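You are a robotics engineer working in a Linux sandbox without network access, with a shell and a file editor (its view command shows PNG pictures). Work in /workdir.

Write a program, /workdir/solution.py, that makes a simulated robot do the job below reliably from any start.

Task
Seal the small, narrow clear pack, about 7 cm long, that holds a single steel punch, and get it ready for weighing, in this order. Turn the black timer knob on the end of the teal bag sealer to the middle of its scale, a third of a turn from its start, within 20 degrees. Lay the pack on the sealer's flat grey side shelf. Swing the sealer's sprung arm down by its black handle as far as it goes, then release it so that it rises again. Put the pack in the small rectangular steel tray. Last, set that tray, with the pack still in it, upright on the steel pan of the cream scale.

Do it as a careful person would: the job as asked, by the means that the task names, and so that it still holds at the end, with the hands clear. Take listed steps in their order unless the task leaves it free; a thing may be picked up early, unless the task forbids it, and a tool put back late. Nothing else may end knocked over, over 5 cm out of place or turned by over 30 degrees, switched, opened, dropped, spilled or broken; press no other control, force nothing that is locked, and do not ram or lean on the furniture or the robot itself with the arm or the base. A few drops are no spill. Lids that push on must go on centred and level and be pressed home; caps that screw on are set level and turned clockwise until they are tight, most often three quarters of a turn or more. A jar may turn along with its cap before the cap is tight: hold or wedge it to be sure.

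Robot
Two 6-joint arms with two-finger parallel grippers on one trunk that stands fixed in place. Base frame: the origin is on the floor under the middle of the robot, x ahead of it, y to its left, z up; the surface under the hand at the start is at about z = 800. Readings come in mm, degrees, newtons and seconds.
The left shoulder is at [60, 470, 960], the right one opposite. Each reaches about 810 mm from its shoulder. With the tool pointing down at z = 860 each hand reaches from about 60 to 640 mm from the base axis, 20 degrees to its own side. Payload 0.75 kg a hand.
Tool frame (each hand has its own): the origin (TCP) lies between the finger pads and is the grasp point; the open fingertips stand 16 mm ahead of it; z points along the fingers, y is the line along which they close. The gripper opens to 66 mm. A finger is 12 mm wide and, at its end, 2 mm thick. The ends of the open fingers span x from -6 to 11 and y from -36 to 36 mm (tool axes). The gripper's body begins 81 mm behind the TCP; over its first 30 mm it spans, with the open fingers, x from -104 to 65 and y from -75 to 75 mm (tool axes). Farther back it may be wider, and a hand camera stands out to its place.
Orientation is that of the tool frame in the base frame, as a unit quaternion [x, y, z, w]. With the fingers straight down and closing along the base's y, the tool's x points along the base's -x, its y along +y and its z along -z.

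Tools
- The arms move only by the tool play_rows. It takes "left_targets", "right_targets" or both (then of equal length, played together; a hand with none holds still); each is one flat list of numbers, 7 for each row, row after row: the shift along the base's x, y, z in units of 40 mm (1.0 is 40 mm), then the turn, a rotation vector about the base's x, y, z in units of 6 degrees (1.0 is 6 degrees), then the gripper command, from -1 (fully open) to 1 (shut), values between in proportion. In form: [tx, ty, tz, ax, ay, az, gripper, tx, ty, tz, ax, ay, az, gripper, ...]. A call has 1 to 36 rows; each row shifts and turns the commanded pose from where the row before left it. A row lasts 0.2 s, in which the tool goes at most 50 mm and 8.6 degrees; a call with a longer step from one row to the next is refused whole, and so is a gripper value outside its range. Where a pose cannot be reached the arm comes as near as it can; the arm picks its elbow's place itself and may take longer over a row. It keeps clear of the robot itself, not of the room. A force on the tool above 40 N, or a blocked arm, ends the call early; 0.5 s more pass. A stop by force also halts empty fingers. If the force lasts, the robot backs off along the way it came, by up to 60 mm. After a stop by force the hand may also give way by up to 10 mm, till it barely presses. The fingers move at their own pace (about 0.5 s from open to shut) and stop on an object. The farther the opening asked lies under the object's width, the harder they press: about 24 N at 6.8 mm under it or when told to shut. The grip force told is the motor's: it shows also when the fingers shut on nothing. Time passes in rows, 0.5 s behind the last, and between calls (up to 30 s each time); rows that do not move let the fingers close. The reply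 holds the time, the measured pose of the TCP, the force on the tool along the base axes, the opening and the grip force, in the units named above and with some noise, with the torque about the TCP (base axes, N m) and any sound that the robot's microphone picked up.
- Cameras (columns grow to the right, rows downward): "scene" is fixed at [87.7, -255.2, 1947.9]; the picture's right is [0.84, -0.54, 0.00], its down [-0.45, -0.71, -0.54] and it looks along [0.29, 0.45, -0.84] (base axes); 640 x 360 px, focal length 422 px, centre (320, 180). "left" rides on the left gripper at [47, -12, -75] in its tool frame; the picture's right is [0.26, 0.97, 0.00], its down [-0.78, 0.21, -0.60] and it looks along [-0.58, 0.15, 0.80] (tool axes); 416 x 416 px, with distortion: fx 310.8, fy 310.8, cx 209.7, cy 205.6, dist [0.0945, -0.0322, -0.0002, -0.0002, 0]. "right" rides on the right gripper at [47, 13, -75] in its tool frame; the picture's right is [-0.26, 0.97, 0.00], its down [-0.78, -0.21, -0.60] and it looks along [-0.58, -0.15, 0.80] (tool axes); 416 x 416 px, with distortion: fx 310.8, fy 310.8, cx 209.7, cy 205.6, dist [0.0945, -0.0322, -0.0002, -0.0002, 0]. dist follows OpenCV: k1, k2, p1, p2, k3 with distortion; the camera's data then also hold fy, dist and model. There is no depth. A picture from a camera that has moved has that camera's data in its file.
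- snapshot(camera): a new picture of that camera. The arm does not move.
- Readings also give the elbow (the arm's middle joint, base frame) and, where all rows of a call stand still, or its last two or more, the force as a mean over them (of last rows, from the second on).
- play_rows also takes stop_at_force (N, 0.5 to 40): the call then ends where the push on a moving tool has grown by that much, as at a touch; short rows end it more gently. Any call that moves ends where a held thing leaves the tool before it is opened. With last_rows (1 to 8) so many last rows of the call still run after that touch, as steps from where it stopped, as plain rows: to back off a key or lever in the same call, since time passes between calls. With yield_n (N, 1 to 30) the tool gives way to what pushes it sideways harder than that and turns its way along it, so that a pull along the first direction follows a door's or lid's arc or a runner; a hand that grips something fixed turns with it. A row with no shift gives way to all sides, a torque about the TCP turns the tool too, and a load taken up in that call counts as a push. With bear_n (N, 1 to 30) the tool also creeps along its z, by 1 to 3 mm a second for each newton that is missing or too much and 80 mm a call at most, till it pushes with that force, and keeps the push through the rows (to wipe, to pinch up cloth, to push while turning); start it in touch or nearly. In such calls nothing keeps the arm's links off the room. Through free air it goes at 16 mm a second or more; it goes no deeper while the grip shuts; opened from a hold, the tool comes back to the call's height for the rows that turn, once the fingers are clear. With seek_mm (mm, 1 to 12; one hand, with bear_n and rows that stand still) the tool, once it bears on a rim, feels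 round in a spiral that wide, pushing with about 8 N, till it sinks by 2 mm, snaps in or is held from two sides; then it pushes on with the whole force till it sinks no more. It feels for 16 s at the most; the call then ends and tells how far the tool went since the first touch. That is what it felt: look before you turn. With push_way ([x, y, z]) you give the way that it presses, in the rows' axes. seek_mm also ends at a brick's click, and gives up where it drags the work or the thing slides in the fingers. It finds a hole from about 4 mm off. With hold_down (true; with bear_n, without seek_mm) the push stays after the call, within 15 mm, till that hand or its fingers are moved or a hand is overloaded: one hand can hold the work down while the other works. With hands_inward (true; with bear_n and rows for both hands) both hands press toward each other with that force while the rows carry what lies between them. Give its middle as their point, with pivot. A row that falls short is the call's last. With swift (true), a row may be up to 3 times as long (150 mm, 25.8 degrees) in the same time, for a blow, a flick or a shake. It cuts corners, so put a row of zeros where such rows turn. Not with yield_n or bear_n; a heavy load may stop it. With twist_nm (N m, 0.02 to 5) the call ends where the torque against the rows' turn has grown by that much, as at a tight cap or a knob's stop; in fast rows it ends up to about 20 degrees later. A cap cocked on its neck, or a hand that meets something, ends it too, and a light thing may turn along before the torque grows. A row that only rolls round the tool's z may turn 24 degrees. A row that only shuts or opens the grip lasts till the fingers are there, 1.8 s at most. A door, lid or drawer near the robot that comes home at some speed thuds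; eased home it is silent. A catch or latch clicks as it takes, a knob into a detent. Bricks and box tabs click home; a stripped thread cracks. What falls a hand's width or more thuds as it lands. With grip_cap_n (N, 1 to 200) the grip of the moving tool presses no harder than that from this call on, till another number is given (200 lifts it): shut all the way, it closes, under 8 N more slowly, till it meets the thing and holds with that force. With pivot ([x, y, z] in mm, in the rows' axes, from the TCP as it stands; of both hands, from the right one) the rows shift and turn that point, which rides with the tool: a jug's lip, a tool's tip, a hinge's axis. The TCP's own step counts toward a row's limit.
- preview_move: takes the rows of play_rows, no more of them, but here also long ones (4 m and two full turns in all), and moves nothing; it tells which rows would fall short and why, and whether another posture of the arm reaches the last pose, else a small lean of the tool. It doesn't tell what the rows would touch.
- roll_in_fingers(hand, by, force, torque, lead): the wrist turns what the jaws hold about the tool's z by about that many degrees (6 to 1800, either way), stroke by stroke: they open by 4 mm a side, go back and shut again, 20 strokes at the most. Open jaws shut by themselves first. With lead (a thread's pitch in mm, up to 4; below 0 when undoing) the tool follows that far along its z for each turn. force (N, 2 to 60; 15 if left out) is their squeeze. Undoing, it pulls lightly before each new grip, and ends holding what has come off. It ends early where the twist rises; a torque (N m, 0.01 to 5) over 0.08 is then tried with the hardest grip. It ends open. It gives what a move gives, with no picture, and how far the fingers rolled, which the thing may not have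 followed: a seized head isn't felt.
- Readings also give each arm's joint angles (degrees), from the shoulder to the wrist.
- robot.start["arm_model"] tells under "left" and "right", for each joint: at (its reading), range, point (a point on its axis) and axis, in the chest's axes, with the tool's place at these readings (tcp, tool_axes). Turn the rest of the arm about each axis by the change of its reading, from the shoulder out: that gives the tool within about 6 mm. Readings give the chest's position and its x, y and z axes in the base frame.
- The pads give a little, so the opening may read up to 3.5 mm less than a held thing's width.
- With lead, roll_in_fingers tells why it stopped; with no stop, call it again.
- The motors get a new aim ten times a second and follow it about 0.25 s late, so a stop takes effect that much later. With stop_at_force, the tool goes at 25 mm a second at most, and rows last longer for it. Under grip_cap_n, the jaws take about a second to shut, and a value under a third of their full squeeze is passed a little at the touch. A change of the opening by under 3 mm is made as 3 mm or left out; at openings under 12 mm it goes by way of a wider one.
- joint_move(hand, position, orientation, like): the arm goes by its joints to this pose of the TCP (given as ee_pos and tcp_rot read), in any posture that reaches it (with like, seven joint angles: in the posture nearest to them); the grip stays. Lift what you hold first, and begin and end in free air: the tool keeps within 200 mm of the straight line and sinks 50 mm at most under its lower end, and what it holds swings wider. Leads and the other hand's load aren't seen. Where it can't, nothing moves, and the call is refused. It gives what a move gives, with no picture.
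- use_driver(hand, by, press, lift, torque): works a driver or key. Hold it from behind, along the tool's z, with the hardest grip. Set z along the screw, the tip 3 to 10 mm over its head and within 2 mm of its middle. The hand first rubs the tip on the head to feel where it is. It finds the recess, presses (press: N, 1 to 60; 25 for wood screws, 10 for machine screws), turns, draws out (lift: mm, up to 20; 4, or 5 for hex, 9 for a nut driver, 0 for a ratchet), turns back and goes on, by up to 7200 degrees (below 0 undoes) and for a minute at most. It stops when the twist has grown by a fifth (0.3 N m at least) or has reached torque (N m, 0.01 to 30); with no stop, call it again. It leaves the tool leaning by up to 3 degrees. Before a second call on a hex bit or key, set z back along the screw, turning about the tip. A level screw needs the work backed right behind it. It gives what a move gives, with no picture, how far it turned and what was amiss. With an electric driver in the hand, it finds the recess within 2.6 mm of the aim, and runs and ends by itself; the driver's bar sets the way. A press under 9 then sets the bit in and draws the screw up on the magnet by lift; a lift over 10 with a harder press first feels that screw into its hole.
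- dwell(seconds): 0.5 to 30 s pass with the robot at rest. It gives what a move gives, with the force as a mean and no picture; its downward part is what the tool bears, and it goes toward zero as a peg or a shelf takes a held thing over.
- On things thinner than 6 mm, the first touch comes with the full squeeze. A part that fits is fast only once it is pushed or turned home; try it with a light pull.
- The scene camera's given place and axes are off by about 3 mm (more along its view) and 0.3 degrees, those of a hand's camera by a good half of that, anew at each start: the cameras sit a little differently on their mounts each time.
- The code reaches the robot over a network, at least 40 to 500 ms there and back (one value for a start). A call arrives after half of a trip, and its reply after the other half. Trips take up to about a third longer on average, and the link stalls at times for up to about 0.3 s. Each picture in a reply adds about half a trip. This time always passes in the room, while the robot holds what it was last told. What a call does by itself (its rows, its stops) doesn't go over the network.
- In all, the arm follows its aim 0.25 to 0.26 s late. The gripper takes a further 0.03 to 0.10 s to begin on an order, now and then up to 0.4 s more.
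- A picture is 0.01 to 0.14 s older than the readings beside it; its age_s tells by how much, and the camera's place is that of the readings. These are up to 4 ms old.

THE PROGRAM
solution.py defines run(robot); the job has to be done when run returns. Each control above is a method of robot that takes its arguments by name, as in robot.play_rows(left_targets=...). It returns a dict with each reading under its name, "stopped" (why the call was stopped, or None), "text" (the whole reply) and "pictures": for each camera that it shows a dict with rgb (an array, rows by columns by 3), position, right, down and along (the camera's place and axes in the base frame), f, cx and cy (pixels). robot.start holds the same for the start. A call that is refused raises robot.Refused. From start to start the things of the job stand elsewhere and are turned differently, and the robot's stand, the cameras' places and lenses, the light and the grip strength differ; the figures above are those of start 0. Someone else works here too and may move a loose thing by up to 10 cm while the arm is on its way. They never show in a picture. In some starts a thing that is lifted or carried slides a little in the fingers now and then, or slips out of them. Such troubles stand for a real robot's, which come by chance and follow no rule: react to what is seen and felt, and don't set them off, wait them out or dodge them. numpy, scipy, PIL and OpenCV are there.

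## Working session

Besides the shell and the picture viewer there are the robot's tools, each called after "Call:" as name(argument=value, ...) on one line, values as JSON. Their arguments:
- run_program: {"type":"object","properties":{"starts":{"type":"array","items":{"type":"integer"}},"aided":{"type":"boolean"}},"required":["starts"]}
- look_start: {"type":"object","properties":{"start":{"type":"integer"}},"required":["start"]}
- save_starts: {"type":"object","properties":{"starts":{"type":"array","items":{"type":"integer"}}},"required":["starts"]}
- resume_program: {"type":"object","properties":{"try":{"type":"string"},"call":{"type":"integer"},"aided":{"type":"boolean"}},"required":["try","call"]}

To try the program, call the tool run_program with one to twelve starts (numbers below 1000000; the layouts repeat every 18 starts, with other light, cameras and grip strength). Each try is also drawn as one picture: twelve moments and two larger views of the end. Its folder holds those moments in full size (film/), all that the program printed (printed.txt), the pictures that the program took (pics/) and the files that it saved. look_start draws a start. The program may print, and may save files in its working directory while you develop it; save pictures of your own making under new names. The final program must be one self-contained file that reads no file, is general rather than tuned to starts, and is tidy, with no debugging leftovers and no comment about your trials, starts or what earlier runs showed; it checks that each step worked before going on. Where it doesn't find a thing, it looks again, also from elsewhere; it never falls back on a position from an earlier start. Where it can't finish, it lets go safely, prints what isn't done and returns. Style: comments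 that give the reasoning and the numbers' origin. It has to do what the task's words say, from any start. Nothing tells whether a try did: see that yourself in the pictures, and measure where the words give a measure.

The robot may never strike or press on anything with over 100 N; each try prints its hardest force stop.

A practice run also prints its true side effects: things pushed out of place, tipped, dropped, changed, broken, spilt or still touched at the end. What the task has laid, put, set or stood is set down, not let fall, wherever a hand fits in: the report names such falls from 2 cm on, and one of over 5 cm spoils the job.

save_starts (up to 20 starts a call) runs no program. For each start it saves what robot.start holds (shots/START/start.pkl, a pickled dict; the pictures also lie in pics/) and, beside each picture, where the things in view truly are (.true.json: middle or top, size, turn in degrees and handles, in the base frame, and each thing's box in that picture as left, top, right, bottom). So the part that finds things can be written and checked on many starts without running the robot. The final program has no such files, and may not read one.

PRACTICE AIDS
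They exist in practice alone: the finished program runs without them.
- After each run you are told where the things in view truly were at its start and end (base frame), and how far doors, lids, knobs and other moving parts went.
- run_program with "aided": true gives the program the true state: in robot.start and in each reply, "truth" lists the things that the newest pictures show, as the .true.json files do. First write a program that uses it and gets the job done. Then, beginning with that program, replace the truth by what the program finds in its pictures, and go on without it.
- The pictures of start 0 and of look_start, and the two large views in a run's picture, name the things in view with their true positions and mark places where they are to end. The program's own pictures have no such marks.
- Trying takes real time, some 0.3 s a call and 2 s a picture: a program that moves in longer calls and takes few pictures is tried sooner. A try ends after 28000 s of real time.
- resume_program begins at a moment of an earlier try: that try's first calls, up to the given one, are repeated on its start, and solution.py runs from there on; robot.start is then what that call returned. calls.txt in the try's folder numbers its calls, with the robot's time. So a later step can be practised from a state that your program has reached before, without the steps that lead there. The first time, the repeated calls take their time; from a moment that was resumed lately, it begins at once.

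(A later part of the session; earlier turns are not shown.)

```bash
cd /workdir && cat src/g_job.py
```

```text
# ------------------------------------------------------------------------------ the job

PARKED = np.array([0.0, -19, 91, 0, 108, 0])  # well above the sealer's handle, and beside the work
INWARD = {"left": np.array([-1, 0, 0, 0, 0, 0]), "right": np.array([1, 0, 0, 0, 0, 0])}  # swings an arm to the middle
ATTEMPTS = 6
TOO_EARLY = 13.0  # heights read up to 9 mm wrong, and a lowered hand meets the tray's rim 16 mm before its floor


class Job:
    """What is known of the things on the bench, and the steps that are done with them."""

    def __init__(self, robot):
        self.robot = robot
        self.arms = {hand: Arm(robot, hand) for hand in HANDS}
        self.poses = {}  # by name: where each thing was last seen or set down
        self.filled = False  # whether the last close look at the tray showed the pack in it

    def boxes(self, *without):
        boxes = dict(FURNITURE, **(sealer_parts(self.poses["sealer"]) if "sealer" in self.poses else {}))
        for name, shape in (("scale", scale_box), ("tray", tray_box), ("pack", pack_box)):
            if name in self.poses:
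                boxes[name] = shape(self.poses[name])
        return {name: box for name, box in boxes.items() if name not in without}

    def park(self, *but):
        for arm in self.arms.values():
            if arm not in but and np.abs(arm.joints - PARKED).max() > 6:
                arm.go(PARKED, self.boxes())

    def arm(self, hand):
        """The arm that is to work next, with the other one out of its way."""
        self.park(self.arms[hand])
        return self.arms[hand]

    # ---- looking from afar

    def scene(self):
        view = View(self.robot.snapshot(camera="scene")["pictures"]["scene"])
        for arm in self.arms.values():
            centres, radii, _ = arm_balls(arm.hand, arm.joints[None], arm.width, arm.load)
            view.hide_balls(centres[:, 0], radii + 10)
        view.hide(FURNITURE["deck"].corners(10))
        return view

    def views(self):
        """Pictures of the bench: the scene camera's, the same with the arms swung out, then the hands' from above."""
        self.park()
        yield self.scene()
        for hand, arm in self.arms.items():
            arm.go(PARKED - 40 * INWARD[hand], self.boxes())
        yield self.scene()
        for swing, hand in itertools.product((45, 10), HANDS):
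            arm = self.arm(hand)
            arm.open(WIDE_OPEN)
            arm.go(PARKED + swing * INWARD[hand], self.boxes())
            yield arm.view()

    def is_borne(self, pose):
        """Whether a thing seen on the bench's level is clear of sealer and scale, and one seen higher on shelf or pan."""
        boxes, spot = self.boxes(), [*pose.origin[:2], BENCH_Z + PAN_Z]
        if pose.origin[2] < BENCH_Z + PAN_Z / 2:
            return min(boxes[name].distance(spot) for name in ("body", "shelf", "scale")) > 8
        on_pan = (np.abs(self.poses["scale"].local(spot)[:2]) < PAN_HALF - 15).all()  # and well away from the keys
        return on_pan or boxes["shelf"].distance(spot) < 5

    def spot(self, cargo, view):
        """Poses that a picture from afar suggests for a loose thing, the likeliest first."""
        sealer, view = self.poses["sealer"], copy.deepcopy(view)
        boxes = self.boxes(*FURNITURE, "pack", cargo.name)

        def find(centre, radius):  # the least ratings are 0.8 of the poorest that the thing itself gets
            if cargo is PACK:
                return [(rating / 0.55, pose) for rating, pose in find_packs(view, centre, radius)]
            return [(rating / 0.4, pose) for rating, pose in find_trays(view, centre, radius, np.arange(0, 180, 4), 2.5)]

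        def likelihood(rating, pose):
            # The sealer stands in the bench's front left corner, so what shows beyond that is most likely the floor.
            x, y, _ = sealer.local(pose.origin)
            near = cargo.name in self.poses and pose.distance(self.poses[cargo.name]) < 120
            return rating * (0.5 if x < -65 or y > 90 else 1) * (1.3 if near else 1)

        if "tray" in boxes:
            view.hide(boxes["tray"].corners(5))
        found = find(sealer([189, -91, SHELF_Z]), 90) + find(self.poses["scale"](PAN_Z * Z), 100)
        for box in boxes.values():
            view.hide(box.corners(5))
        found += find(WORK_MIDDLE, WORK_RADIUS)
        return [pose for rating, pose in sorted(found, key=lambda pair: -likelihood(*pair))
                if rating > 1 and self.is_borne(pose)]

    def survey(self):
        """Map the bench. The close looks will confirm the loose things, or search further for them."""
        finders = {"sealer": find_sealer,
                   "scale": lambda view: find_scale(view, self.poses["sealer"]),
                   "tray": lambda view: next(iter(self.spot(TRAY, view)), None)}
        for view in self.views():
            for name, finder in list(finders.items()):  # each needs those before it
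                pose = finder(view)
                if pose is None:
                    break
                self.poses[name] = pose
                del finders[name]
            if not finders:
                for pose in self.spot(PACK, view):
                    self.poses.setdefault("pack", pose)
                return
        raise Trouble(f"the {next(iter(finders))} is not to be seen")

    def guesses(self, cargo):
        """Poses at which to look for a loose thing from close by: the last known one, then those of new pictures."""
        tried = []

        def untried(poses):
            fresh = [pose for pose in poses if all(pose.distance(other) > 25 for other in tried)][:2]
            tried.extend(fresh)
            return fresh

        if cargo.name in self.poses:
            yield from untried([self.poses[cargo.name]])
        for view in self.views():
            yield from untried(self.spot(cargo, view))
            if cargo is PACK:  # from afar it cannot be told from the tray's glints
                yield from untried([self.poses["tray"] + TRAY_FLOOR * Z])

    # ---- looking from close by

    def close_views(self, arm, points, distance, like):
        """A picture of points, from about so far beyond the fingertips in a posture near like; then one from elsewhere."""
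        tool, boxes = forward(arm.hand, like)[1], self.boxes(arm.cargo and arm.cargo.name)
        turns, pitch = grid((0, -20, 20, -45, 45, -90, 90), (0,) if arm.cargo else (5, 15, 25, 35, 45)).T
        if arm.cargo:  # it must stay level
            axes = turn(Z, turns) @ tool.axes
        else:
            axes = tool_axes(bearing(tool.axes[:, 1]) - 90 + turns, pitch)
            arm.open(WIDE_OPEN)
        vantages = arm.vantages(points, Choices(Frame([0, 0, 0], axes), np.abs(turns) / 40), distance, boxes, like)
        return itertools.islice((arm.view() for vantage in vantages if arm.gets_to(*vantage, boxes)), 2)

    def note_tray(self, view):
        """Whether a close picture shows the tray about where it should be. If so, note its pose and what is in it."""
        expected = self.poses["tray"]
        seen = find_tray_close(view, expected, 50, 24)
        if seen is None:
            return False
        self.poses["tray"] = Frame.flat([*seen.pose.origin[:2], expected.origin[2]], seen.pose.yaw)
        inside = find_pack_in_tray(seen)
        self.filled = inside is not None
        if self.filled:
            self.poses["pack"] = self.poses["tray"] * inside
        return True

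    def note_pack(self, view):
        """Whether a close picture shows the pack about where it should be. If so, note its pose."""
        expected, self.filled = self.poses["pack"], False
        if expected.distance(self.poses["tray"]) < 120 and self.note_tray(view) and self.filled:
            return True
        for rating, pose in find_packs_close(view, expected, 50, 40):
            if rating > PACK_SEEN and self.is_borne(pose):
                self.poses["pack"] = pose
                return True
        return False

    def watch_tray(self, arm, like):
        outline = self.poses["tray"](grid((-70, 0, 70), (-45, 45), (TRAY_RIM,)))
        return any(map(self.note_tray, self.close_views(arm, outline, 80, like)))

    def watch_pack(self, arm, like):
        outline = self.poses["pack"](grid((-45, 0, 45), (-25, 25), (PUNCH_HEIGHT,)))
        return any(map(self.note_pack, self.close_views(arm, outline, 60, like)))

    def tray_has_moved(self, arm, like, from_afar):
        """Whether the tray shows to be elsewhere, with the pack in hand; the scene camera had it at from_afar.

        Past the pack the hand sees only the tray's near end, which is enough to confirm its place but not to better it.
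        """
        tray = self.poses["tray"]
        near = np.sign(tray.local(forward(arm.hand, like)[1](arm.mount.origin))[0])
        for view in self.close_views(arm, tray(grid(near * np.array([25, 72]), (-45, -15, 15, 45), (TRAY_RIM,))), 70, like):
            seen = find_tray_close(view, tray, 30, 12)
            if seen and np.hypot(*tray.local(seen.pose.origin)[:2]) < 20:
                return False
        return any(15 < pose.distance(from_afar) < 150 for pose in self.spot(TRAY, self.scene())[:1])

    # ---- carrying

    def plan(self, cargo, goals, likes=dict.fromkeys(HANDS)):
        pose, costs = self.poses[cargo.name], cargo.grips.costs
        if cargo is TRAY and self.filled:  # the wall that leaves the inner finger most room
            room = pack_box(self.poses["pack"]).distance((pose * cargo.grips.poses)([0, 0, 14]))
            costs = costs + 2 * np.clip(1 - room / 20, 0, 2) ** 2
        return plan_taking(cargo, pose, goals, self.boxes("pack", cargo.name), likes, costs)

    def plan_with_stop(self, cargo, goals):
        """A plan for the goals or, where no one grip will do for that, for a stop on the way."""
        boxes = self.boxes("pack", cargo.name)
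        return self.plan(cargo, goals) or self.plan(
            cargo, with_onward_costs(cargo, bench_goals(self.poses["sealer"], cargo, boxes), goals, boxes))

    def seek(self, cargo, goals):
        """Find a loose thing, see it from close by with the hand that is to take it, and return that hand's plan."""
        watch = self.watch_pack if cargo is PACK else self.watch_tray
        for self.poses[cargo.name] in self.guesses(cargo):
            for _ in range(3):
                believed, first = self.poses[cargo.name], self.plan_with_stop(cargo, goals)
                if first is None or not watch(self.arm(first.hand), first.joints):
                    break
                # A look holds for postures near its own only, since the hand's error changes with them.
                plan = self.plan(cargo, first.goals, {first.hand: first.joints})
                if plan and unlike(plan.joints, first.joints) < 50 and self.poses[cargo.name].distance(believed) < 40:
                    return plan
        raise Trouble(f"the {cargo.name} is not to be found where a hand can take it")

    def prepare(self, cargo, goals):
        """As seek, but a thing that needs a stop on its way to the goals is first brought there."""
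        for _ in range(3):
            plan = self.seek(cargo, goals)
            if plan.goals is goals:
                return plan
            self.put(self.take(plan), plan.goals)
        raise Trouble(f"no grip brings the {cargo.name} to its place")

    def punch_offset(self, arm):
        """How the lowered fingers must shift to grip the punch by its middle; zero if they need not or cannot tell."""
        view, yaw = arm.view(), bearing(arm.pose.axes[:, 1]) - 90
        level = arm.pose(grid((-6, 6), (-arm.width / 2, arm.width / 2), (16,)))[:, 2].min()
        between = Frame.flat([*arm.pose(8 * Z)[:2], level], yaw + wrap(self.poses["pack"].yaw - yaw, 180))
        (along, across), rating = find_punch_end(view, between)
        # Gripped off its middle the punch swings down and out; sideways the shutting fingers centre it themselves.
        if rating > 0.33 and (abs(along) > 7 or abs(across) > 14):
            return between.axes @ [along, across, 0]
        return np.zeros(3)

    def take(self, plan):
        """Grip a thing as planned and lift it. Returns the arm."""
        arm, cargo, tool = self.arms[plan.hand], plan.cargo, plan.tool
        level = self.poses[cargo.name].origin[2] + cargo.floor
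        arm.go(plan.joints, self.boxes(*{"pack"} & {cargo.name}))
        arm.open(42 if cargo is PACK and self.filled else cargo.opening)  # no more fits between the tray's walls
        arm.reach(tool + HOVER * Z, 3)
        early = arm.lower(tool, level)
        for _ in range(2 * (cargo is PACK)):
            offset = self.punch_offset(arm)
            if not offset.any():
                break
            tool = Frame([*(arm.pose.origin + offset)[:2], tool.origin[2]], tool.axes)
            self.poses["pack"] += offset
            arm.play(arm.pose + 22 * Z, mm=8)
            arm.reach(tool + (28 + early) * Z, 3)
            early = arm.lower(tool, level)
        if early > TOO_EARLY:
            raise Trouble(f"a finger came down on something beside the {cargo.name}")
        arm.shut(cargo.force)
        caught = arm.width > cargo.held[1]  # as a finger is that has come down just beyond the shelf's rim
        if caught:
            arm.play(arm.pose + 6 * Z)
            arm.shut(cargo.force)
        if caught or abs(tool.axes[2, 1]) > 0.25:  # jaws that lie aslant only get right down once they are nearly shut
            arm.open(cargo.release)
            arm.lower(tool, level)
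            arm.shut(cargo.force)
        if not arm.holds(cargo):
            raise Trouble(f"the fingers missed the {cargo.name}")
        arm.cargo, arm.grip = cargo, plan.grip
        self.filled &= cargo is TRAY
        arm.reach(tool + (HOVER + early) * Z, 6, mm=10)
        return arm

    def put(self, arm, goals):
        """Carry what an arm holds to the best of the goals, set it down and lift the hand off."""
        cargo = arm.cargo
        placing = plan_placing(arm.hand, arm.joints, cargo, arm.grip, goals, self.boxes("pack", cargo.name))
        if placing is None:
            raise Trouble(f"there is no way to carry the {cargo.name}")
        goal, _, corners = placing
        arm.follow(corners)
        arm.reach(corners[-1], 3)
        early = arm.lower(goal * arm.grip, goal.origin[2] + cargo.floor)
        if cargo is PACK and early > TOO_EARLY and tray_box(self.poses["tray"]).distance(goal.origin) < 0:
            arm.reach(corners[-1] + early * Z, 8, mm=10)
            raise Trouble("the pack came down on the tray's rim")
        if self.filled:
            self.poses["pack"] = goal * self.poses["tray"].inverse() * self.poses["pack"]
        self.poses[cargo.name] = goal
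        arm.open(cargo.release)
        arm.reach(arm.pose + (HOVER + 10) * Z, 8, mm=10)

    # ---- the steps

    @staticmethod
    def read_dial(arm, sealer):
        """The sealer's pose as this hand reads it, and the pointer's angle from straight up."""
        for _ in range(3):
            seen, pointer = find_dial(arm.view(), sealer)
            if seen.support > WELL_FITTED and pointer is not None:
                return seen.pose, pointer
            arm.reach(arm.pose * Frame(-20 * Z), 5)
        raise Trouble("the timer's dial is not to be seen")

    def set_timer(self):
        hand, side, pitch, middle = plan_knob(self.poses["sealer"], self.boxes())
        arm = self.arm(hand)

        def tool(sealer, twist, back):
            return knob_tool(sealer, pitch, middle + twist, back)

        arm.open(WIDE_OPEN)
        arm.go(postures(hand, Frame.join([tool(self.poses["sealer"], 0, 70)]))[0][side, 0], self.boxes())
        sealer, pointer = self.read_dial(arm, self.poses["sealer"])
        for _ in range(7):
            if abs(pointer) < 7:  # the middle of the scale is straight up; the pointer is read to about 5 degrees
                arm.reach(tool(sealer, 0, 70), 10)
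                self.survey()
                return
            # The hand's error changes by up to 16 mm over a stroke, so it looks at the knob from both ends of it.
            stroke, ends = np.clip(-pointer, -62, 62), []
            for twist in (stroke / 2, -stroke / 2):
                arm.reach(tool(sealer, twist, 32), 3)
                sealer, _ = self.read_dial(arm, sealer)
                ends.append(sealer.origin)
            arm.open(44)
            for back, within in ((14, 2.5), (0, 1.5)):
                arm.reach(tool(sealer, -stroke / 2, back), within, mm=8)
            arm.shut(20)
            if abs(arm.width - 2 * KNOB_RADIUS) < 6:
                # The fingers have centred the hand on the knob; the turn goes on from there.
                held = sealer + (arm.pose.origin - tool(sealer, -stroke / 2, 0).origin)
                arm.play(*[tool(held + share * (ends[0] - ends[1]), (share - 0.5) * stroke, 0)
                           for share in np.linspace(0.1, 1, 10)], degrees=4)
            arm.open(44)
            arm.reach(arm.pose * Frame(-32 * Z), 8, mm=10)
            arm.open(WIDE_OPEN)
            sealer, pointer = self.read_dial(arm, sealer)
        raise Trouble("the knob does not come to the middle")

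    def is_shelved(self):
        """Whether the pack, as last seen, has its middle on the shelf and 10 mm or more from the shelf's rim."""
        x, y, z = self.poses["sealer"].local(self.poses["pack"].origin)
        return 109 < x < 269 and -140 < y < -28 and z > SHELF_Z / 2

    def lay_on_shelf(self):
        goals = with_onward_costs(PACK, shelf_goals(self.poses["sealer"]), tray_goals(self.poses["tray"]), self.boxes("pack"), 6)
        arm = self.take(self.prepare(PACK, goals))
        self.put(arm, goals)
        if not (self.watch_pack(arm, arm.joints) and self.is_shelved()):
            raise Trouble("the pack does not lie on the shelf")

    def swing_lever(self):
        hand, joints, axes = plan_lever(self.poses["sealer"], self.boxes())
        arm = self.arm(hand)
        arm.open(WIDE_OPEN)
        arm.go(joints, self.boxes())
        sealer = find_handle(arm.view(), self.poses["sealer"])
        arm.shut(10)

        def arc(start, end):
            return [handle_tool(sealer, axes, swing) for swing in np.linspace(start, end, 6)[1:]]

        arm.reach(handle_tool(sealer, axes, -5), 2)
        arm.play(*arc(-5, 8), *arc(8, 19), mm=8)
        bottom = handle_tool(sealer, axes, LEVER_SWING).origin[2]
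        pressed = arm.press_down(bottom - 20, 7)  # a clear 7 mm of staying behind tells the stop from the spring
        depth = arm.pose.origin[2] - bottom
        arm.play(*arc(LEVER_SWING, 0), mm=10)  # going up with it keeps it from springing
        arm.reach(handle_tool(sealer, axes, -9), 8)
        if pressed is None or depth > 12:
            raise Trouble("the sealer's arm did not go down to its stop")

    def seal(self):
        if not self.is_shelved():
            self.lay_on_shelf()
        self.swing_lever()
        view = next(self.views())
        teal = view.teal()
        risen, *lowered = (sealer_match(view, teal, self.poses["sealer"], swing)[0] for swing in (0, 11, LEVER_SWING))
        if risen < max(lowered):
            raise Trouble("the sealer's arm has not risen")
        self.seek(PACK, tray_goals(self.poses["tray"]))
        if not self.is_shelved():
            raise Trouble("the pack has not stayed on the shelf")

    def seek_room(self, plan):
        """Find the tray and see it from close by, in about the posture in which a plan lays the pack in it."""
        for self.poses["tray"] in self.guesses(TRAY):
            placing = plan_placing(plan.hand, plan.joints, PACK, plan.grip, tray_goals(self.poses["tray"]), self.boxes("pack"))
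            if placing and self.watch_tray(self.arm(plan.hand), placing[1]):
                return placing[1]
        raise Trouble("the tray is not to be found where the pack can be brought")

    def fill_tray(self):
        self.survey()
        from_afar = self.poses["tray"]
        plan = self.prepare(PACK, tray_goals(self.poses["tray"]))
        if not self.filled:
            above = self.seek_room(plan)
            goals = tray_goals(self.poses["tray"])
            arm = self.take(self.prepare(PACK, goals))
            if self.tray_has_moved(arm, above, from_afar):
                raise Trouble("the tray has been moved")
            self.put(arm, goals)
        self.seek(TRAY, pan_goals(self.poses["scale"]))
        if not self.filled:
            raise Trouble("the pack does not lie in the tray")

    def weigh(self):
        if not self.filled:
            self.fill_tray()
        goals = pan_goals(self.poses["scale"])
        plan = self.prepare(TRAY, goals)
        if not self.filled:
            raise Trouble("the pack is no longer in the tray")
        arm = self.take(plan)
        self.put(arm, goals)
        if not (self.watch_tray(arm, arm.joints) and self.filled):
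            raise Trouble("the tray is not seen on the pan with the pack in it")
        self.survey()  # one picture shows tray and pan together, free of the hand's error
        outline = self.poses["scale"].local(self.poses["tray"](tray_outline(0, 0)))
        if (np.abs(outline[:, :2]) > PAN_HALF + 5).any():
            raise Trouble("the tray does not stand wholly on the pan")

    # ---- when a step goes wrong

    def put_back(self, arm):
        """Set what an arm holds down where it was taken from."""
        if arm.cargo:
            self.put(arm, Choices(Frame.join([self.poses[arm.cargo.name]]), [0]))

    @staticmethod
    def set_down(arm):
        """Set what an arm holds down on whatever is below it."""
        if arm.cargo:
            arm.press_down(BENCH_Z - 10, 3.5)

    def back_off(self, arm):
        if arm.opening < arm.width - 1:  # the fingers are stopped on something
            arm.open(min(arm.width + 18, WIDE_OPEN))
        if clearance(arm.hand, arm.joints[None], arm.width, self.boxes())[0] < 25:
            arm.reach(arm.pose * Frame(-25 * Z) + 30 * Z, 10, mm=10)

    def works(self, action, *arguments):
        """Do something; if it goes wrong, print why."""
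        try:
            action(*arguments)
        except (Trouble, self.robot.Refused) as trouble:
            print(f"{action.__name__}: {trouble}")
            return False
        return True

    def do(self, step):
        """Try a step until it works. After each failure let go safely and map the bench anew."""
        for _ in range(ATTEMPTS):
            if self.works(step):
                return True
            for arm, action in itertools.product(self.arms.values(), (self.put_back, self.set_down, self.back_off)):
                self.works(action, arm)
            self.works(self.survey)
        return False


def run(robot):
    job = Job(robot)
    steps = {"find the things": job.survey,
             "set the timer": job.set_timer,
             "lay the pack on the shelf": job.lay_on_shelf,
             "swing the sealer's arm down and up": job.seal,
             "put the pack in the tray": job.fill_tray,
             "set the tray on the scale": job.weigh}
    left = list(itertools.dropwhile(lambda words: job.do(steps[words]), steps))
    job.works(job.park)
    print("Not done: " + "; ".join(left) if left else "All done.")
```

```bash
cd /workdir && cat src/c_view.py src/d_finders.py
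```

```text
# ---------------------------------------------------------------------------- pictures

class View:
    """A picture with its camera. For a hand's camera, tool is that hand's pose as read."""

    def __init__(self, picture, tool=None):
        self.rgb = np.asarray(picture["rgb"], np.float32)
        self.eye = Frame(picture["position"], np.array([picture[k] for k in ("right", "down", "along")]).T)
        self.focal = picture["f"]
        self.centre = np.array([picture["cx"], picture["cy"]])
        self.radial = picture["dist"][:2] if "dist" in picture else (0.0, 0.0)
        self.tool = tool
        self.free = np.ones(self.rgb.shape[:2], np.float32)  # 0 where the robot hides the room
        # Logarithms make contrasts independent of exposure; the offset keeps grain in the dark small.
        self.grey = np.log(self.rgb.mean(axis=2) + 25)

    def project(self, points):
        local = self.eye.local(points)
        plane = local[..., :2] / np.maximum(local[..., 2:], 1.0)
        r2 = np.minimum((plane ** 2).sum(axis=-1, keepdims=True), 1.2)  # the lens model ends at the corners
        return self.centre + self.focal * plane * (1 + self.radial[0] * r2 + self.radial[1] * r2 ** 2)

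    def on_level(self, pixels, height):
        """Where the rays of pixels meet a level; for the scene camera, which has no distortion."""
        rays = np.c_[(pixels - self.centre) / self.focal, np.ones(len(pixels))] @ self.eye.axes.T
        return self.eye.origin + rays * (height - self.eye.origin[2]) / rays[:, 2:]

    def paint(self, canvas, points, value):
        """Fill the outline of a convex body, to a sixteenth of a pixel."""
        outline = cv2.convexHull(np.round(16 * self.project(points).clip(-2000, 2000)).astype(np.int32))
        cv2.fillConvexPoly(canvas, outline, value, cv2.LINE_AA, 4)

    def hide(self, points):
        self.paint(self.free, points, 0.0)

    def hide_balls(self, centres, radii):
        for pixel, depth, radius in zip(self.project(centres), self.eye.local(centres)[:, 2], radii):
            cv2.circle(self.free, tuple(int(p) for p in pixel), int(self.focal * radius / depth) + 1, 0.0, -1)

    @staticmethod
    def sample(image, pixels):
        """The image's values at pixels (any shape ending in 2), zero outside it."""
        return ndimage.map_coordinates(image, np.moveaxis(pixels[..., ::-1], -1, 0), order=1)

    def sees(self, points):
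        return self.sample(self.free, self.project(points)) > 0.99

    def colours(self):
        """Red, green and blue without the camera's colour cast; most of the room is grey."""
        cast = np.median((self.rgb + 1) / (self.rgb.mean(axis=2, keepdims=True) + 1), axis=(0, 1))
        return np.moveaxis(self.rgb / cast, 2, 0)

    def teal(self):
        """1 on the sealer's paint, which has half as much red as green and about as much blue; 0 on grey or blue."""
        red, green, blue = self.colours()
        chroma = (green - red - 1.5 * np.abs(blue - 1.05 * green)) / (green + 25)
        return np.clip((chroma - 0.04) / 0.16, 0, 1)


def blur(image, pixels):
    return cv2.GaussianBlur(image, (0, 0), pixels)


def finger_outline(side, opening, margin):
    """Corners of one finger in the tool frame: a wedge 12 mm wide at its tip and 60 mm at its root."""
    sections = ((16, 6, 2), (-40, 26, 23), (-55, 30, 24))  # z, half width, thickness
    return np.array([(sx * (half + margin), side * (opening / 2 + y), z + margin)
                     for z, half, thick in sections for sx in (-1, 1) for y in (-margin, thick + margin)])


class Edges:
    """Points on a thing's edges in its own frame, each with the edge's direction and its contrast.

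    Contrast is +1 where the picture gets brighter to the right of that direction, -1 where it
    gets darker, and 0 where it may do either.
    """

    def __init__(self):
        self.points, self.ways, self.contrast = np.zeros((0, 3)), np.zeros((0, 3)), np.zeros(0)

    def add(self, corners, contrast=0, spacing=3.0, keep=lambda points, ways: slice(None)):
        corners = np.asarray(corners, float)
        run = np.r_[0, np.cumsum(np.linalg.norm(np.diff(corners, axis=0), axis=1))]
        marks = np.linspace(0, run[-1], int(run[-1] / spacing) + 2)
        ends = np.stack([np.interp(marks, run, c) for c in corners.T], axis=1)
        points, ways = (ends[1:] + ends[:-1]) / 2, np.diff(ends, axis=0)
        ways /= np.linalg.norm(ways, axis=1, keepdims=True)
        kept = keep(points, ways)
        self.points = np.vstack([self.points, points[kept]])
        self.ways = np.vstack([self.ways, ways[kept]])
        self.contrast = np.r_[self.contrast, np.full(len(points[kept]), contrast)]
        return self

    def in_view(self, view, pose):
        """Pixels of the points and unit normals to the right of the edges."""
        pixels = view.project(pose(self.points))
        along = view.project(pose(self.points + self.ways)) - pixels
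        along /= np.linalg.norm(along, axis=1, keepdims=True) + 1e-9
        return pixels, np.stack([-along[:, 1], along[:, 0]], axis=1)


class Sighting:
    """A thing's pose as one picture shows it.

    The hand's true orientation differs from the read one by a turn about the fingertips, so in the
    read frame the whole room seems turned about them by tilt. Pose is the thing with that turn
    taken out: where the readings will put the fingertips once they are at the thing.
    """

    def __init__(self, view, pose, tilt=np.zeros(3)):
        self.view, self.pose, self.tilt, self.support = view, pose, tilt, 0.0

    def seeming(self):
        if self.view.tool is None:
            return self.pose
        return self.pose.turned(turn(self.tilt, 1), self.view.tool.origin)

    def changed(self, step):
        """Moved by step: a shift, a turn about the upright, and more tilt."""
        pose = Frame.flat(self.pose.origin + step[:3], self.pose.yaw + step[3])
        return Sighting(self.view, pose, self.tilt + step[4:])


def edge_strength(view, image, pixels, normals, contrast, offsets):
    """How well an edge shows at each offset along each normal; NaN where it cannot be seen."""
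    spots = pixels[:, None] + normals[:, None] * offsets[None, :, None]
    ahead, behind = spots + normals[:, None], spots - normals[:, None]
    rise = view.sample(image, ahead) - view.sample(image, behind)
    strength = np.where(contrast[:, None] == 0, np.abs(rise), rise * contrast[:, None])
    seen = np.minimum(view.sample(view.free, ahead), view.sample(view.free, behind)) > 0.99
    return np.where(seen, strength, np.nan)


def slide_edges(start, edges, image, span):
    """The sighting, up to span across the view from a first one, that lies best on the edges in the image."""
    view = start.view
    pixels, normals = edges.in_view(view, start.seeming())
    size = view.eye.local(start.pose(edges.points))[:, 2].mean() / view.focal  # of a pixel
    shifts = grid(*[np.arange(-span, span, 4 * size)] * 2)
    ahead, behind = (pixels + shifts[:, None] / size + side * normals for side in (5, -5))
    rise = view.sample(image, ahead) - view.sample(image, behind)
    rise = np.where(edges.contrast == 0, np.abs(rise), rise * edges.contrast)
    seen = np.minimum(view.sample(view.free, ahead), view.sample(view.free, behind)) > 0.99
    best = shifts[(rise.clip(-0.3, 0.6) * seen).sum(axis=1).argmax()]
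    return Sighting(view, start.pose + view.eye.axes[:, :2] @ best, start.tilt)


def fit_edges(start, edges, image, doubt, reaches, faint):
    """Pull a sighting onto the edges in the image, looking ever less far (reaches, in pixels).

    Doubt is the spread of each of the seven numbers of Sighting.changed before the fit, and faint
    the least contrast that counts as an edge. The result's support is the share of the visible
    points that lie on an edge.
    """
    view, step = start.view, np.zeros(7)
    for reach in reaches:
        pixels, normals = edges.in_view(view, start.changed(step).seeming())
        offsets = np.arange(-reach, reach + 0.1, 0.5)
        strength = edge_strength(view, image, pixels, normals, edges.contrast, offsets)
        seen = ~np.isnan(strength[:, len(offsets) // 2])
        strength = np.nan_to_num(strength)
        best = (strength * (1 - 0.5 * (offsets / reach) ** 2)).argmax(axis=1)
        miss, found = offsets[best], strength[np.arange(len(best)), best]
        slopes = np.stack([((view.project(start.changed(step + d).seeming()(edges.points)) - pixels)
                            * normals).sum(axis=1) / 0.1 for d in 0.1 * np.eye(7)], axis=1)
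        change = np.zeros(7)
        for _ in range(6):  # least squares that let go of the points which disagree
            rest = miss - slopes @ change
            weight = seen * np.clip(found / faint - 0.5, 0, 1) / (1 + (rest / (0.25 * reach + 0.3)) ** 2) ** 2
            weight = weight / 4  # neighbouring points err alike
            change = np.linalg.solve(slopes.T * weight @ slopes + np.diag(doubt ** -2.0),
                                     slopes.T * weight @ miss - step / doubt ** 2)
        step = step + change
    result = start.changed(step)
    on_edge = seen & (found > faint) & (np.abs(miss - slopes @ change) < 1.6)
    result.support = on_edge.sum() / max(seen.sum(), 0.4 * len(seen))
    return result


WELL_FITTED = 0.77  # a right fit has a support of 0.83 or more, a wrong one less than 0.7


def fit_from_all_round(view, pose, edges, image, doubt, faint, axis, span):
    """The best of many fits. The readings may be 25 mm and 6 degrees off, too far for one fit to find its way."""
    ray = pose(edges.points).mean(axis=0) - view.eye.origin
    starts = [Sighting(view, pose + depth * ray / np.linalg.norm(ray), tilt * axis)
              for depth, tilt in grid(range(-24, 25, 8), (-5, 0, 5))]
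    return max((fit_edges(slide_edges(start, edges, image, span), edges, image, doubt, (12, 9, 6, 4, 3, 2), faint)
                for start in starts), key=lambda seen: seen.support)


def on_dial(x, radius, degrees):
    """Points round the knob's axis in the sealer's frame, clockwise from straight up."""
    up, right = np.moveaxis(ring(np.asarray(radius, float)[..., None], degrees), -1, 0)
    return np.stack([np.full_like(up, x), -right, KNOB[2] + up], axis=-1)


def find_dial(view, sealer):
    """Fit the white label and the black knob on the sealer's end. Returns a sighting and the pointer's angle."""
    # Teal, shadow and the knob are all poor in red. Closing wipes the print off the label.
    red = blur(np.log(view.rgb[..., 0] + 15), 1.0)
    red = cv2.morphologyEx(red, cv2.MORPH_CLOSE, np.ones((3, 3), np.uint8))
    half = LABEL_HALF_WIDTH
    edges = Edges().add([(PANEL_X, y, z) for y, z in ((half, LABEL_LOW), (half, LABEL_HIGH), (-half, LABEL_HIGH),
                                                      (-half, LABEL_LOW), (half, LABEL_LOW))], +1, 2.0)
    eye = sealer.local(view.eye.origin)

    def faces_eye(points, _):
        return ((points - KNOB) * (eye - points))[:, 1:].sum(axis=1) > 0

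    circle = np.arange(0, 361, 10)
    edges.add(on_dial(KNOB_FACE_X, KNOB_RADIUS, circle), -1, 2.0, lambda p, w: ~faces_eye(p, w))
    edges.add(on_dial(PANEL_X, KNOB_RADIUS, circle), -1, 2.0, faces_eye)

    seen = fit_from_all_round(view, sealer, edges, red, np.array([15, 15, 15, 0.01, 4, 4, 4]), 0.08, view.eye.axes[:, 2], 45)

    # The pointer is the one white line on the knob's face.
    angles = np.arange(-180, 180, 2.0)
    face = on_dial(KNOB_FACE_X, np.linspace(4, 8.5, 8)[:, None], angles[None])
    light = view.sample(view.grey, view.project(seen.seeming()(face))).mean(axis=0)
    light -= np.median(light)
    if light.max() < 0.2:
        return seen, None
    return seen, bearing(np.maximum(light - light.max() / 2, 0) @ ring(1.0, angles))


def sealer_match(view, teal, sealer, swing=0.0):
    """How well the picture agrees with a sealer so placed: the balance in pixels, and as a share of its paint."""
    black = np.clip((np.median(view.grey[::4, ::4]) - view.grey - 0.3) / 0.4, 0, 1) * (1 - teal)
    paint, dark = np.zeros((2, *teal.shape), np.uint8)
    for name, box in sealer_parts(sealer, swing).items():
        corners = box.corners(-2)  # smooth painting adds about 2 mm all round
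        view.paint(paint, corners, 255 * (name in ("body", "hinge", "lever")))
        view.paint(dark, corners, 255 * (name in ("knob", "handle")))
    balance = ((paint * (2 * teal - 1) + dark * (2 * black - 1)) * view.free).sum()
    return balance / 255, balance / max((paint * view.free).sum(), 1)


def find_sealer(view):
    """Fit the sealer's boxes to the teal and the black in the scene picture."""
    teal = view.teal() * view.free
    spots = view.on_level(np.argwhere(teal > 0.6)[:, ::-1], BENCH_Z + SHELF_Z)
    if len(spots) < 200:
        return None
    spots = spots[np.linalg.norm(spots - np.median(spots, axis=0), axis=1) < 280]  # leaves out small teal things
    middle = spots.mean(axis=0) - SHELF_Z * Z
    length = np.linalg.eigh(np.cov(spots[:, :2].T))[1][:, 1]

    def pose(numbers):  # turning it about its middle keeps the numbers independent; a third of a degree is as 1 mm
        return Frame.flat(middle + [*numbers[:2], 0], numbers[2] / 3) * Frame(-210 * X)

    def misfit(numbers):
        return -sealer_match(view, teal, pose(numbers))[0]

    def refine(numbers, size):
        simplex = numbers + size * np.vstack([-np.ones(3) / 3, np.eye(3)])
        return minimize(misfit, numbers, method="Nelder-Mead",
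                        options={"initial_simplex": simplex, "xatol": size / 20, "fatol": np.inf}).x

    fits = [refine(np.array([0, 0, 3 * (bearing(length) + yaw)]), 40) for yaw in (-8, 8, 172, 188)]
    sealer = pose(refine(min(fits, key=misfit), 8))
    return sealer if sealer_match(view, teal, sealer)[1] > 0.6 else None


def find_handle(view, sealer):
    """The sealer's pose, moved sideways to where a hand's picture shows its black handle, if that is clear."""
    handle, shifts = sealer_parts(sealer)["handle"], np.arange(-28, 29)
    green = np.log(view.rgb[..., 1] + 25)  # in which the teal body below it is light too

    def shade(*ys):
        strips = handle.frame(grid(range(-326, -311, 2), ys, [handle.high[2] - 4]))
        pixels = view.project(strips + shifts[:, None, None] * sealer.axes[:, 1])
        return view.sample(green, pixels).mean(axis=1)

    contrast = np.minimum(shade(-30, -27, -24), shade(24, 27, 30)) - np.maximum(shade(-20, -17, -14), shade(14, 17, 20))
    if contrast.max() < 0.25:
        return sealer
    return sealer * Frame(shifts[contrast > 0.8 * contrast.max()].mean() * Y)


class TopView:
    """A square of one level as if seen from straight above; rows run along the frame's x."""

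    def __init__(self, view, frame, half, pixel):
        marks = np.arange(-half, half + pixel, pixel)
        self.pixel = pixel
        self.points = frame.origin + marks[:, None, None] * frame.axes[:, 0] + marks[:, None] * frame.axes[:, 1]
        self.pixels = view.project(self.points).astype(np.float32)
        self.seen = cv2.erode(np.float32(self.of(view.free) > 0.99), np.ones((3, 3)))

    def of(self, image):
        return cv2.remap(image, self.pixels, None, cv2.INTER_LINEAR)

    def slopes(self, image):
        """How steeply the image changes along x and along y, for each mm."""
        return [np.abs(slope) for slope in np.gradient(self.of(image), self.pixel)]

    def mean(self, image, x, y, length, width, unseen=0.0):
        """For each spot, the mean over a rectangle whose middle lies at x, y from it."""
        size = [2 * int(side / self.pixel / 2) + 1 for side in (width, length)]
        mean = cv2.blur(np.float32(np.where(self.seen, image, unseen)), size)
        return np.roll(mean, (-round(x / self.pixel), -round(y / self.pixel)), axis=(0, 1))


def sweep(view, centre, radius, rim, yaws, pixel, rate):
    """Rate every place within radius of centre at every yaw; returns (rating, pose) of the peaks, best first.

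    Rim is how far beyond a place the rating looks.
    """
    peaks = []
    for yaw in yaws:
        top = TopView(view, Frame.flat(centre, yaw), radius + rim, pixel)
        rating = np.float32(rate(top))
        peak = (rating == cv2.dilate(rating, np.ones((15, 15)))) & (rating > 0)
        peak &= np.linalg.norm(top.points - centre, axis=2) <= radius
        peaks += [(value, point, yaw) for value, point in zip(rating[peak], top.points[peak])]
    kept = []
    for value, point, yaw in sorted(peaks, key=lambda peak: -peak[0]):
        if all(np.linalg.norm(point - other.origin) > 25 for _, other in kept):
            kept.append((value, Frame.flat(point, yaw)))
            if len(kept) == 6:
                break
    return kept


def rate_outline(top, image, across, along, plain):
    """How well straight edges show, on the whole and at their weakest.

    Across lists the edges that cross x, each as (x, y, length); along, those that run with it.
    Plain is the slope of an edge that leaves no doubt.
    """
    by_x, by_y = top.slopes(image)
    edge_x, edge_y = (np.clip((a - b) / plain, 0, 1) for a, b in ((by_x, by_y), (by_y, by_x)))
    wide = 2 * top.pixel
    sides = [top.mean(edge_x, x, y, wide, length, 0.15) for x, y, length in across]
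    sides += [top.mean(edge_y, x, y, length, wide, 0.15) for x, y, length in along]
    return np.exp(np.mean(np.log(np.array(sides) + 0.02), axis=0))


def find_scale(view, sealer):
    """The scale in a picture from afar, by its pan's four edges and the outline of the keys beside it, or None."""
    view, (x, y) = copy.deepcopy(view), PAN_HALF
    for box in sealer_parts(sealer).values():
        view.hide(box.corners(4))

    def rate(top):
        return rate_outline(top, view.grey, [(-x, 0, 190), (x, 0, 190), (148, 0, 190)],
                            [(0, -y, 170), (0, y, 170), (121, -y, 45), (121, y, 45)], 0.03)

    # The edges that show lie about 5 mm below the pan's top. The scale rates 0.33 or more.
    peaks = sweep(view, WORK_MIDDLE + (150, 0, PAN_Z - 5), 330, 190, np.arange(0, 360, 4), 4.0, rate)
    return next((pose + (5 - PAN_Z) * Z for rating, pose in peaks if rating > 0.27), None)


def find_trays(view, centre, radius, yaws, pixel):
    """Places where the tray may stand on the level of centre, by the four straight parts of its rim."""
    x, y = TRAY_HALF - 1

    def rate(top):
        return rate_outline(top, view.grey, [(-x, 0, 56), (x, 0, 56)],
                            [(sx * 27, sy * y, 54) for sx in (-1, 1) for sy in (-1, 1)], 0.03)

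    return [(rating, pose + -TRAY_RIM * Z) for rating, pose in sweep(view, centre + TRAY_RIM * Z, radius, 75, yaws, pixel, rate)]


def tray_outline(inset, height):
    corners = [(TRAY_HALF - TRAY_CORNER) * np.sign(ring(1.0, first + 45))
               + ring(TRAY_CORNER - inset, first + np.arange(0, 91, 15)) for first in range(0, 360, 90)]
    corners = np.vstack(corners + [corners[0][0]])
    return np.c_[corners, np.full(len(corners), height)]


# The rim, and the fold round the floor, which shows from inside and from outside.
TRAY_EDGES = Edges().add(tray_outline(0.9, TRAY_RIM), spacing=2.0).add(tray_outline(2.0, 2.5), spacing=3.0)


def find_tray_close(view, expected, radius, spread):
    """The tray in a hand's picture, up to radius and spread degrees from a pose, or None."""
    yaws = expected.yaw + np.arange(-spread, spread + 1, 4)
    image, doubt = blur(view.grey, 0.8), np.array([20, 20, 8, 10, 3, 3, 0.01])
    rough = [pose for _, pose in find_trays(view, expected.origin, radius, yaws, 1.5)[:2]]
    fits = [fit_from_all_round(view, pose, TRAY_EDGES, image, doubt, 0.05, view.eye.axes[:, 0], 25) for pose in rough]
    return max((seen for seen in fits if seen.support > WELL_FITTED), key=lambda seen: seen.support, default=None)


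def find_packs(view, centre, radius):
    """Places where the pack may lie on the level of centre, in the scene picture.

    There the film hardly shows, but the punch's highlights make a bar of fine detail that stops at
    both ends, with an even, light surface all round it.
    """
    detail = np.sqrt(blur((view.grey - blur(view.grey, 1.2)) ** 2, 0.7))
    light = np.percentile(view.grey, 75)  # the bench
    calm = np.median(detail[np.abs(view.grey - light) < 0.1])

    def rate(top):
        busy, grey, unseen = np.log(top.of(detail) + calm), top.of(view.grey), np.log(3 * calm)
        bar = [top.mean(busy, x, 0, 20, 10, unseen) for x in (-19, 0, 19)]
        ends = [top.mean(busy, x, y, 16, 10, unseen) for x in (-52, 52) for y in (-8, 0, 8)]
        sides = [top.mean(busy, 0, y, 50, 8, unseen) for y in (-17, 17)]
        shades = [top.mean(grey, x, y, 20, 10, light) for x, y in ((-22, -14), (-22, 14), (22, -14), (22, 14), (0, 0))]
        inside = (np.min(bar, axis=0) + np.mean(bar, axis=0)) / 2
        around = np.maximum(np.max(ends, axis=0), np.mean(sides, axis=0))
        uneven = np.maximum(np.ptp(shades, axis=0) - 0.2, 0)
        dark = np.maximum(light - np.min(shades, axis=0) - 0.4, 0)
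        return inside - around - 2 * uneven - dark

    peaks = sweep(view, centre + PUNCH_HEIGHT * Z, radius, 65, np.arange(0, 180, 7.5), 2.0, rate)
    return [(rating, pose + -PUNCH_HEIGHT * Z) for rating, pose in peaks]


PACK_SEEN = 0.65  # from close by the pack rates 0.75 or more; edges, shadows and stains stay under 0.65


def find_packs_close(view, expected, radius, spread):
    """Places where the pack may lie, up to radius and spread degrees from a pose, in a hand's picture.

    Lying flat it shows as the striped punch, on edge as crumpled film. Either is a colourless bar of
    fine detail on a calm surface. Only its near end counts, for the film's height smears the far one.
    """
    detail = np.log(blur(np.abs(blur(view.grey, 0.8) - blur(view.grey, 2.0)), 1.5) + 0.004)
    red, green, _ = view.colours()
    coloured = np.clip(np.abs(blur((red - green) / (green + 25), 3.0)) / 0.06 - 1, 0, 1)
    calm = np.percentile(detail[view.free > 0.99], 30)
    busy = np.clip(detail - calm, 0, 1.6)

    def rate(top):
        around, inside = top.of(busy), top.of(busy * (1 - coloured))
        bar = [top.mean(inside, x, 0, 20, 12) for x in (-30, -10, 10)]
        end = [top.mean(around, -52, y, 14, 12, 0.5) for y in (-10, 0, 10)]
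        sides = [top.mean(around, -15, y, 50, 10, 0.5) for y in (-21, 21)]
        return (np.min(bar, axis=0) + np.mean(bar, axis=0) - np.max(end, axis=0) - np.mean(sides, axis=0)) / 2

    def middle(bar):
        # The bar ends 42 mm from its middle and the film about 27, but the foot of that end seems nearer
        # the lower the eye is. A flat pack's middle is 7 mm from its punch, on the side where the film's rim shows.
        back, _, above = bar.local(view.eye.origin)
        left, right = (view.sample(busy * view.free, view.project(bar(grid(range(-30, 21), side * np.arange(12, 27), [0]))))
                       for side in (1, -1))
        return bar * Frame([-15 + 6 * min(-back / above, 4), 7 * np.tanh((left.mean() - right.mean()) / 0.2), -PUNCH_HEIGHT])

    away = bearing(expected.origin - view.eye.origin)
    yaws = away + wrap(expected.yaw - away + np.arange(-spread, spread + 1, 5), 180)
    peaks = sweep(view, expected.origin + PUNCH_HEIGHT * Z, radius, 65, yaws, 1.0, rate)
    return [(rating, middle(bar)) for rating, bar in peaks]


def find_pack_in_tray(tray):
    """The pack's pose in the frame of a sighted tray, or None. From then on the view leaves out the tray's edges."""
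    pose, view = tray.seeming(), tray.view
    view.hide_balls(pose(TRAY_EDGES.points), np.full(len(TRAY_EDGES.points), 2.5))
    for rating, pack in find_packs_close(view, pose + TRAY_FLOOR * Z, 35, 35):
        x, y, _ = pose.local(pack.origin)
        # An empty tray rates under 0.4. Any farther out than this, the punch would lie on the rim.
        if rating > 0.55 and abs(x) < 33 and abs(y) < 28:
            return Frame.flat([x, y, TRAY_FLOOR], pack.yaw - pose.yaw)
    return None


def find_punch_end(view, pack):
    """How far along and across from a pose the punch lies, seen from between the lowered fingers, and a rating.

    Its flat end is a circle of known size, which tells the distance even from a grazing angle.
    """
    # Doubling the angle of the picture's slope makes edges count alike whichever side is the brighter.
    down, right = np.gradient(blur(view.grey, 1.3))
    slope = ndimage.gaussian_filter(((right + 1j * down) / (np.hypot(right, down) + 0.006)) ** 2, 0.7) * view.free
    spots = grid(np.arange(-27, 28, 1.5), np.arange(-26, 26, 0.4), np.arange(-4, 6, 0.4))
    centres = pack(spots + [-PUNCH_LENGTH / 2, 0, PUNCH_HEIGHT])
    pixels, across, up = (view.project(centres + step) @ [1, 1j] for step in (0, pack.axes[:, 1], Z))
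    across, up = across - pixels, up - pixels
    circle = ring(PUNCH_RADIUS, np.arange(0, 360, 10))
    rating = np.zeros(len(spots))
    for y, z in circle:
        rim, tangent = pixels + y * across + z * up, y * up - z * across
        rows, columns = (np.rint(part).astype(int).clip(0, size - 1) for part, size in zip((rim.imag, rim.real), slope.shape))
        rating -= (slope[rows, columns] * tangent.conj() / tangent).real / len(circle)
    best = (rating - ((spots / [80, 80, 15]) ** 2).sum(axis=1)).argmax()
    return spots[best, :2], rating[best]
```

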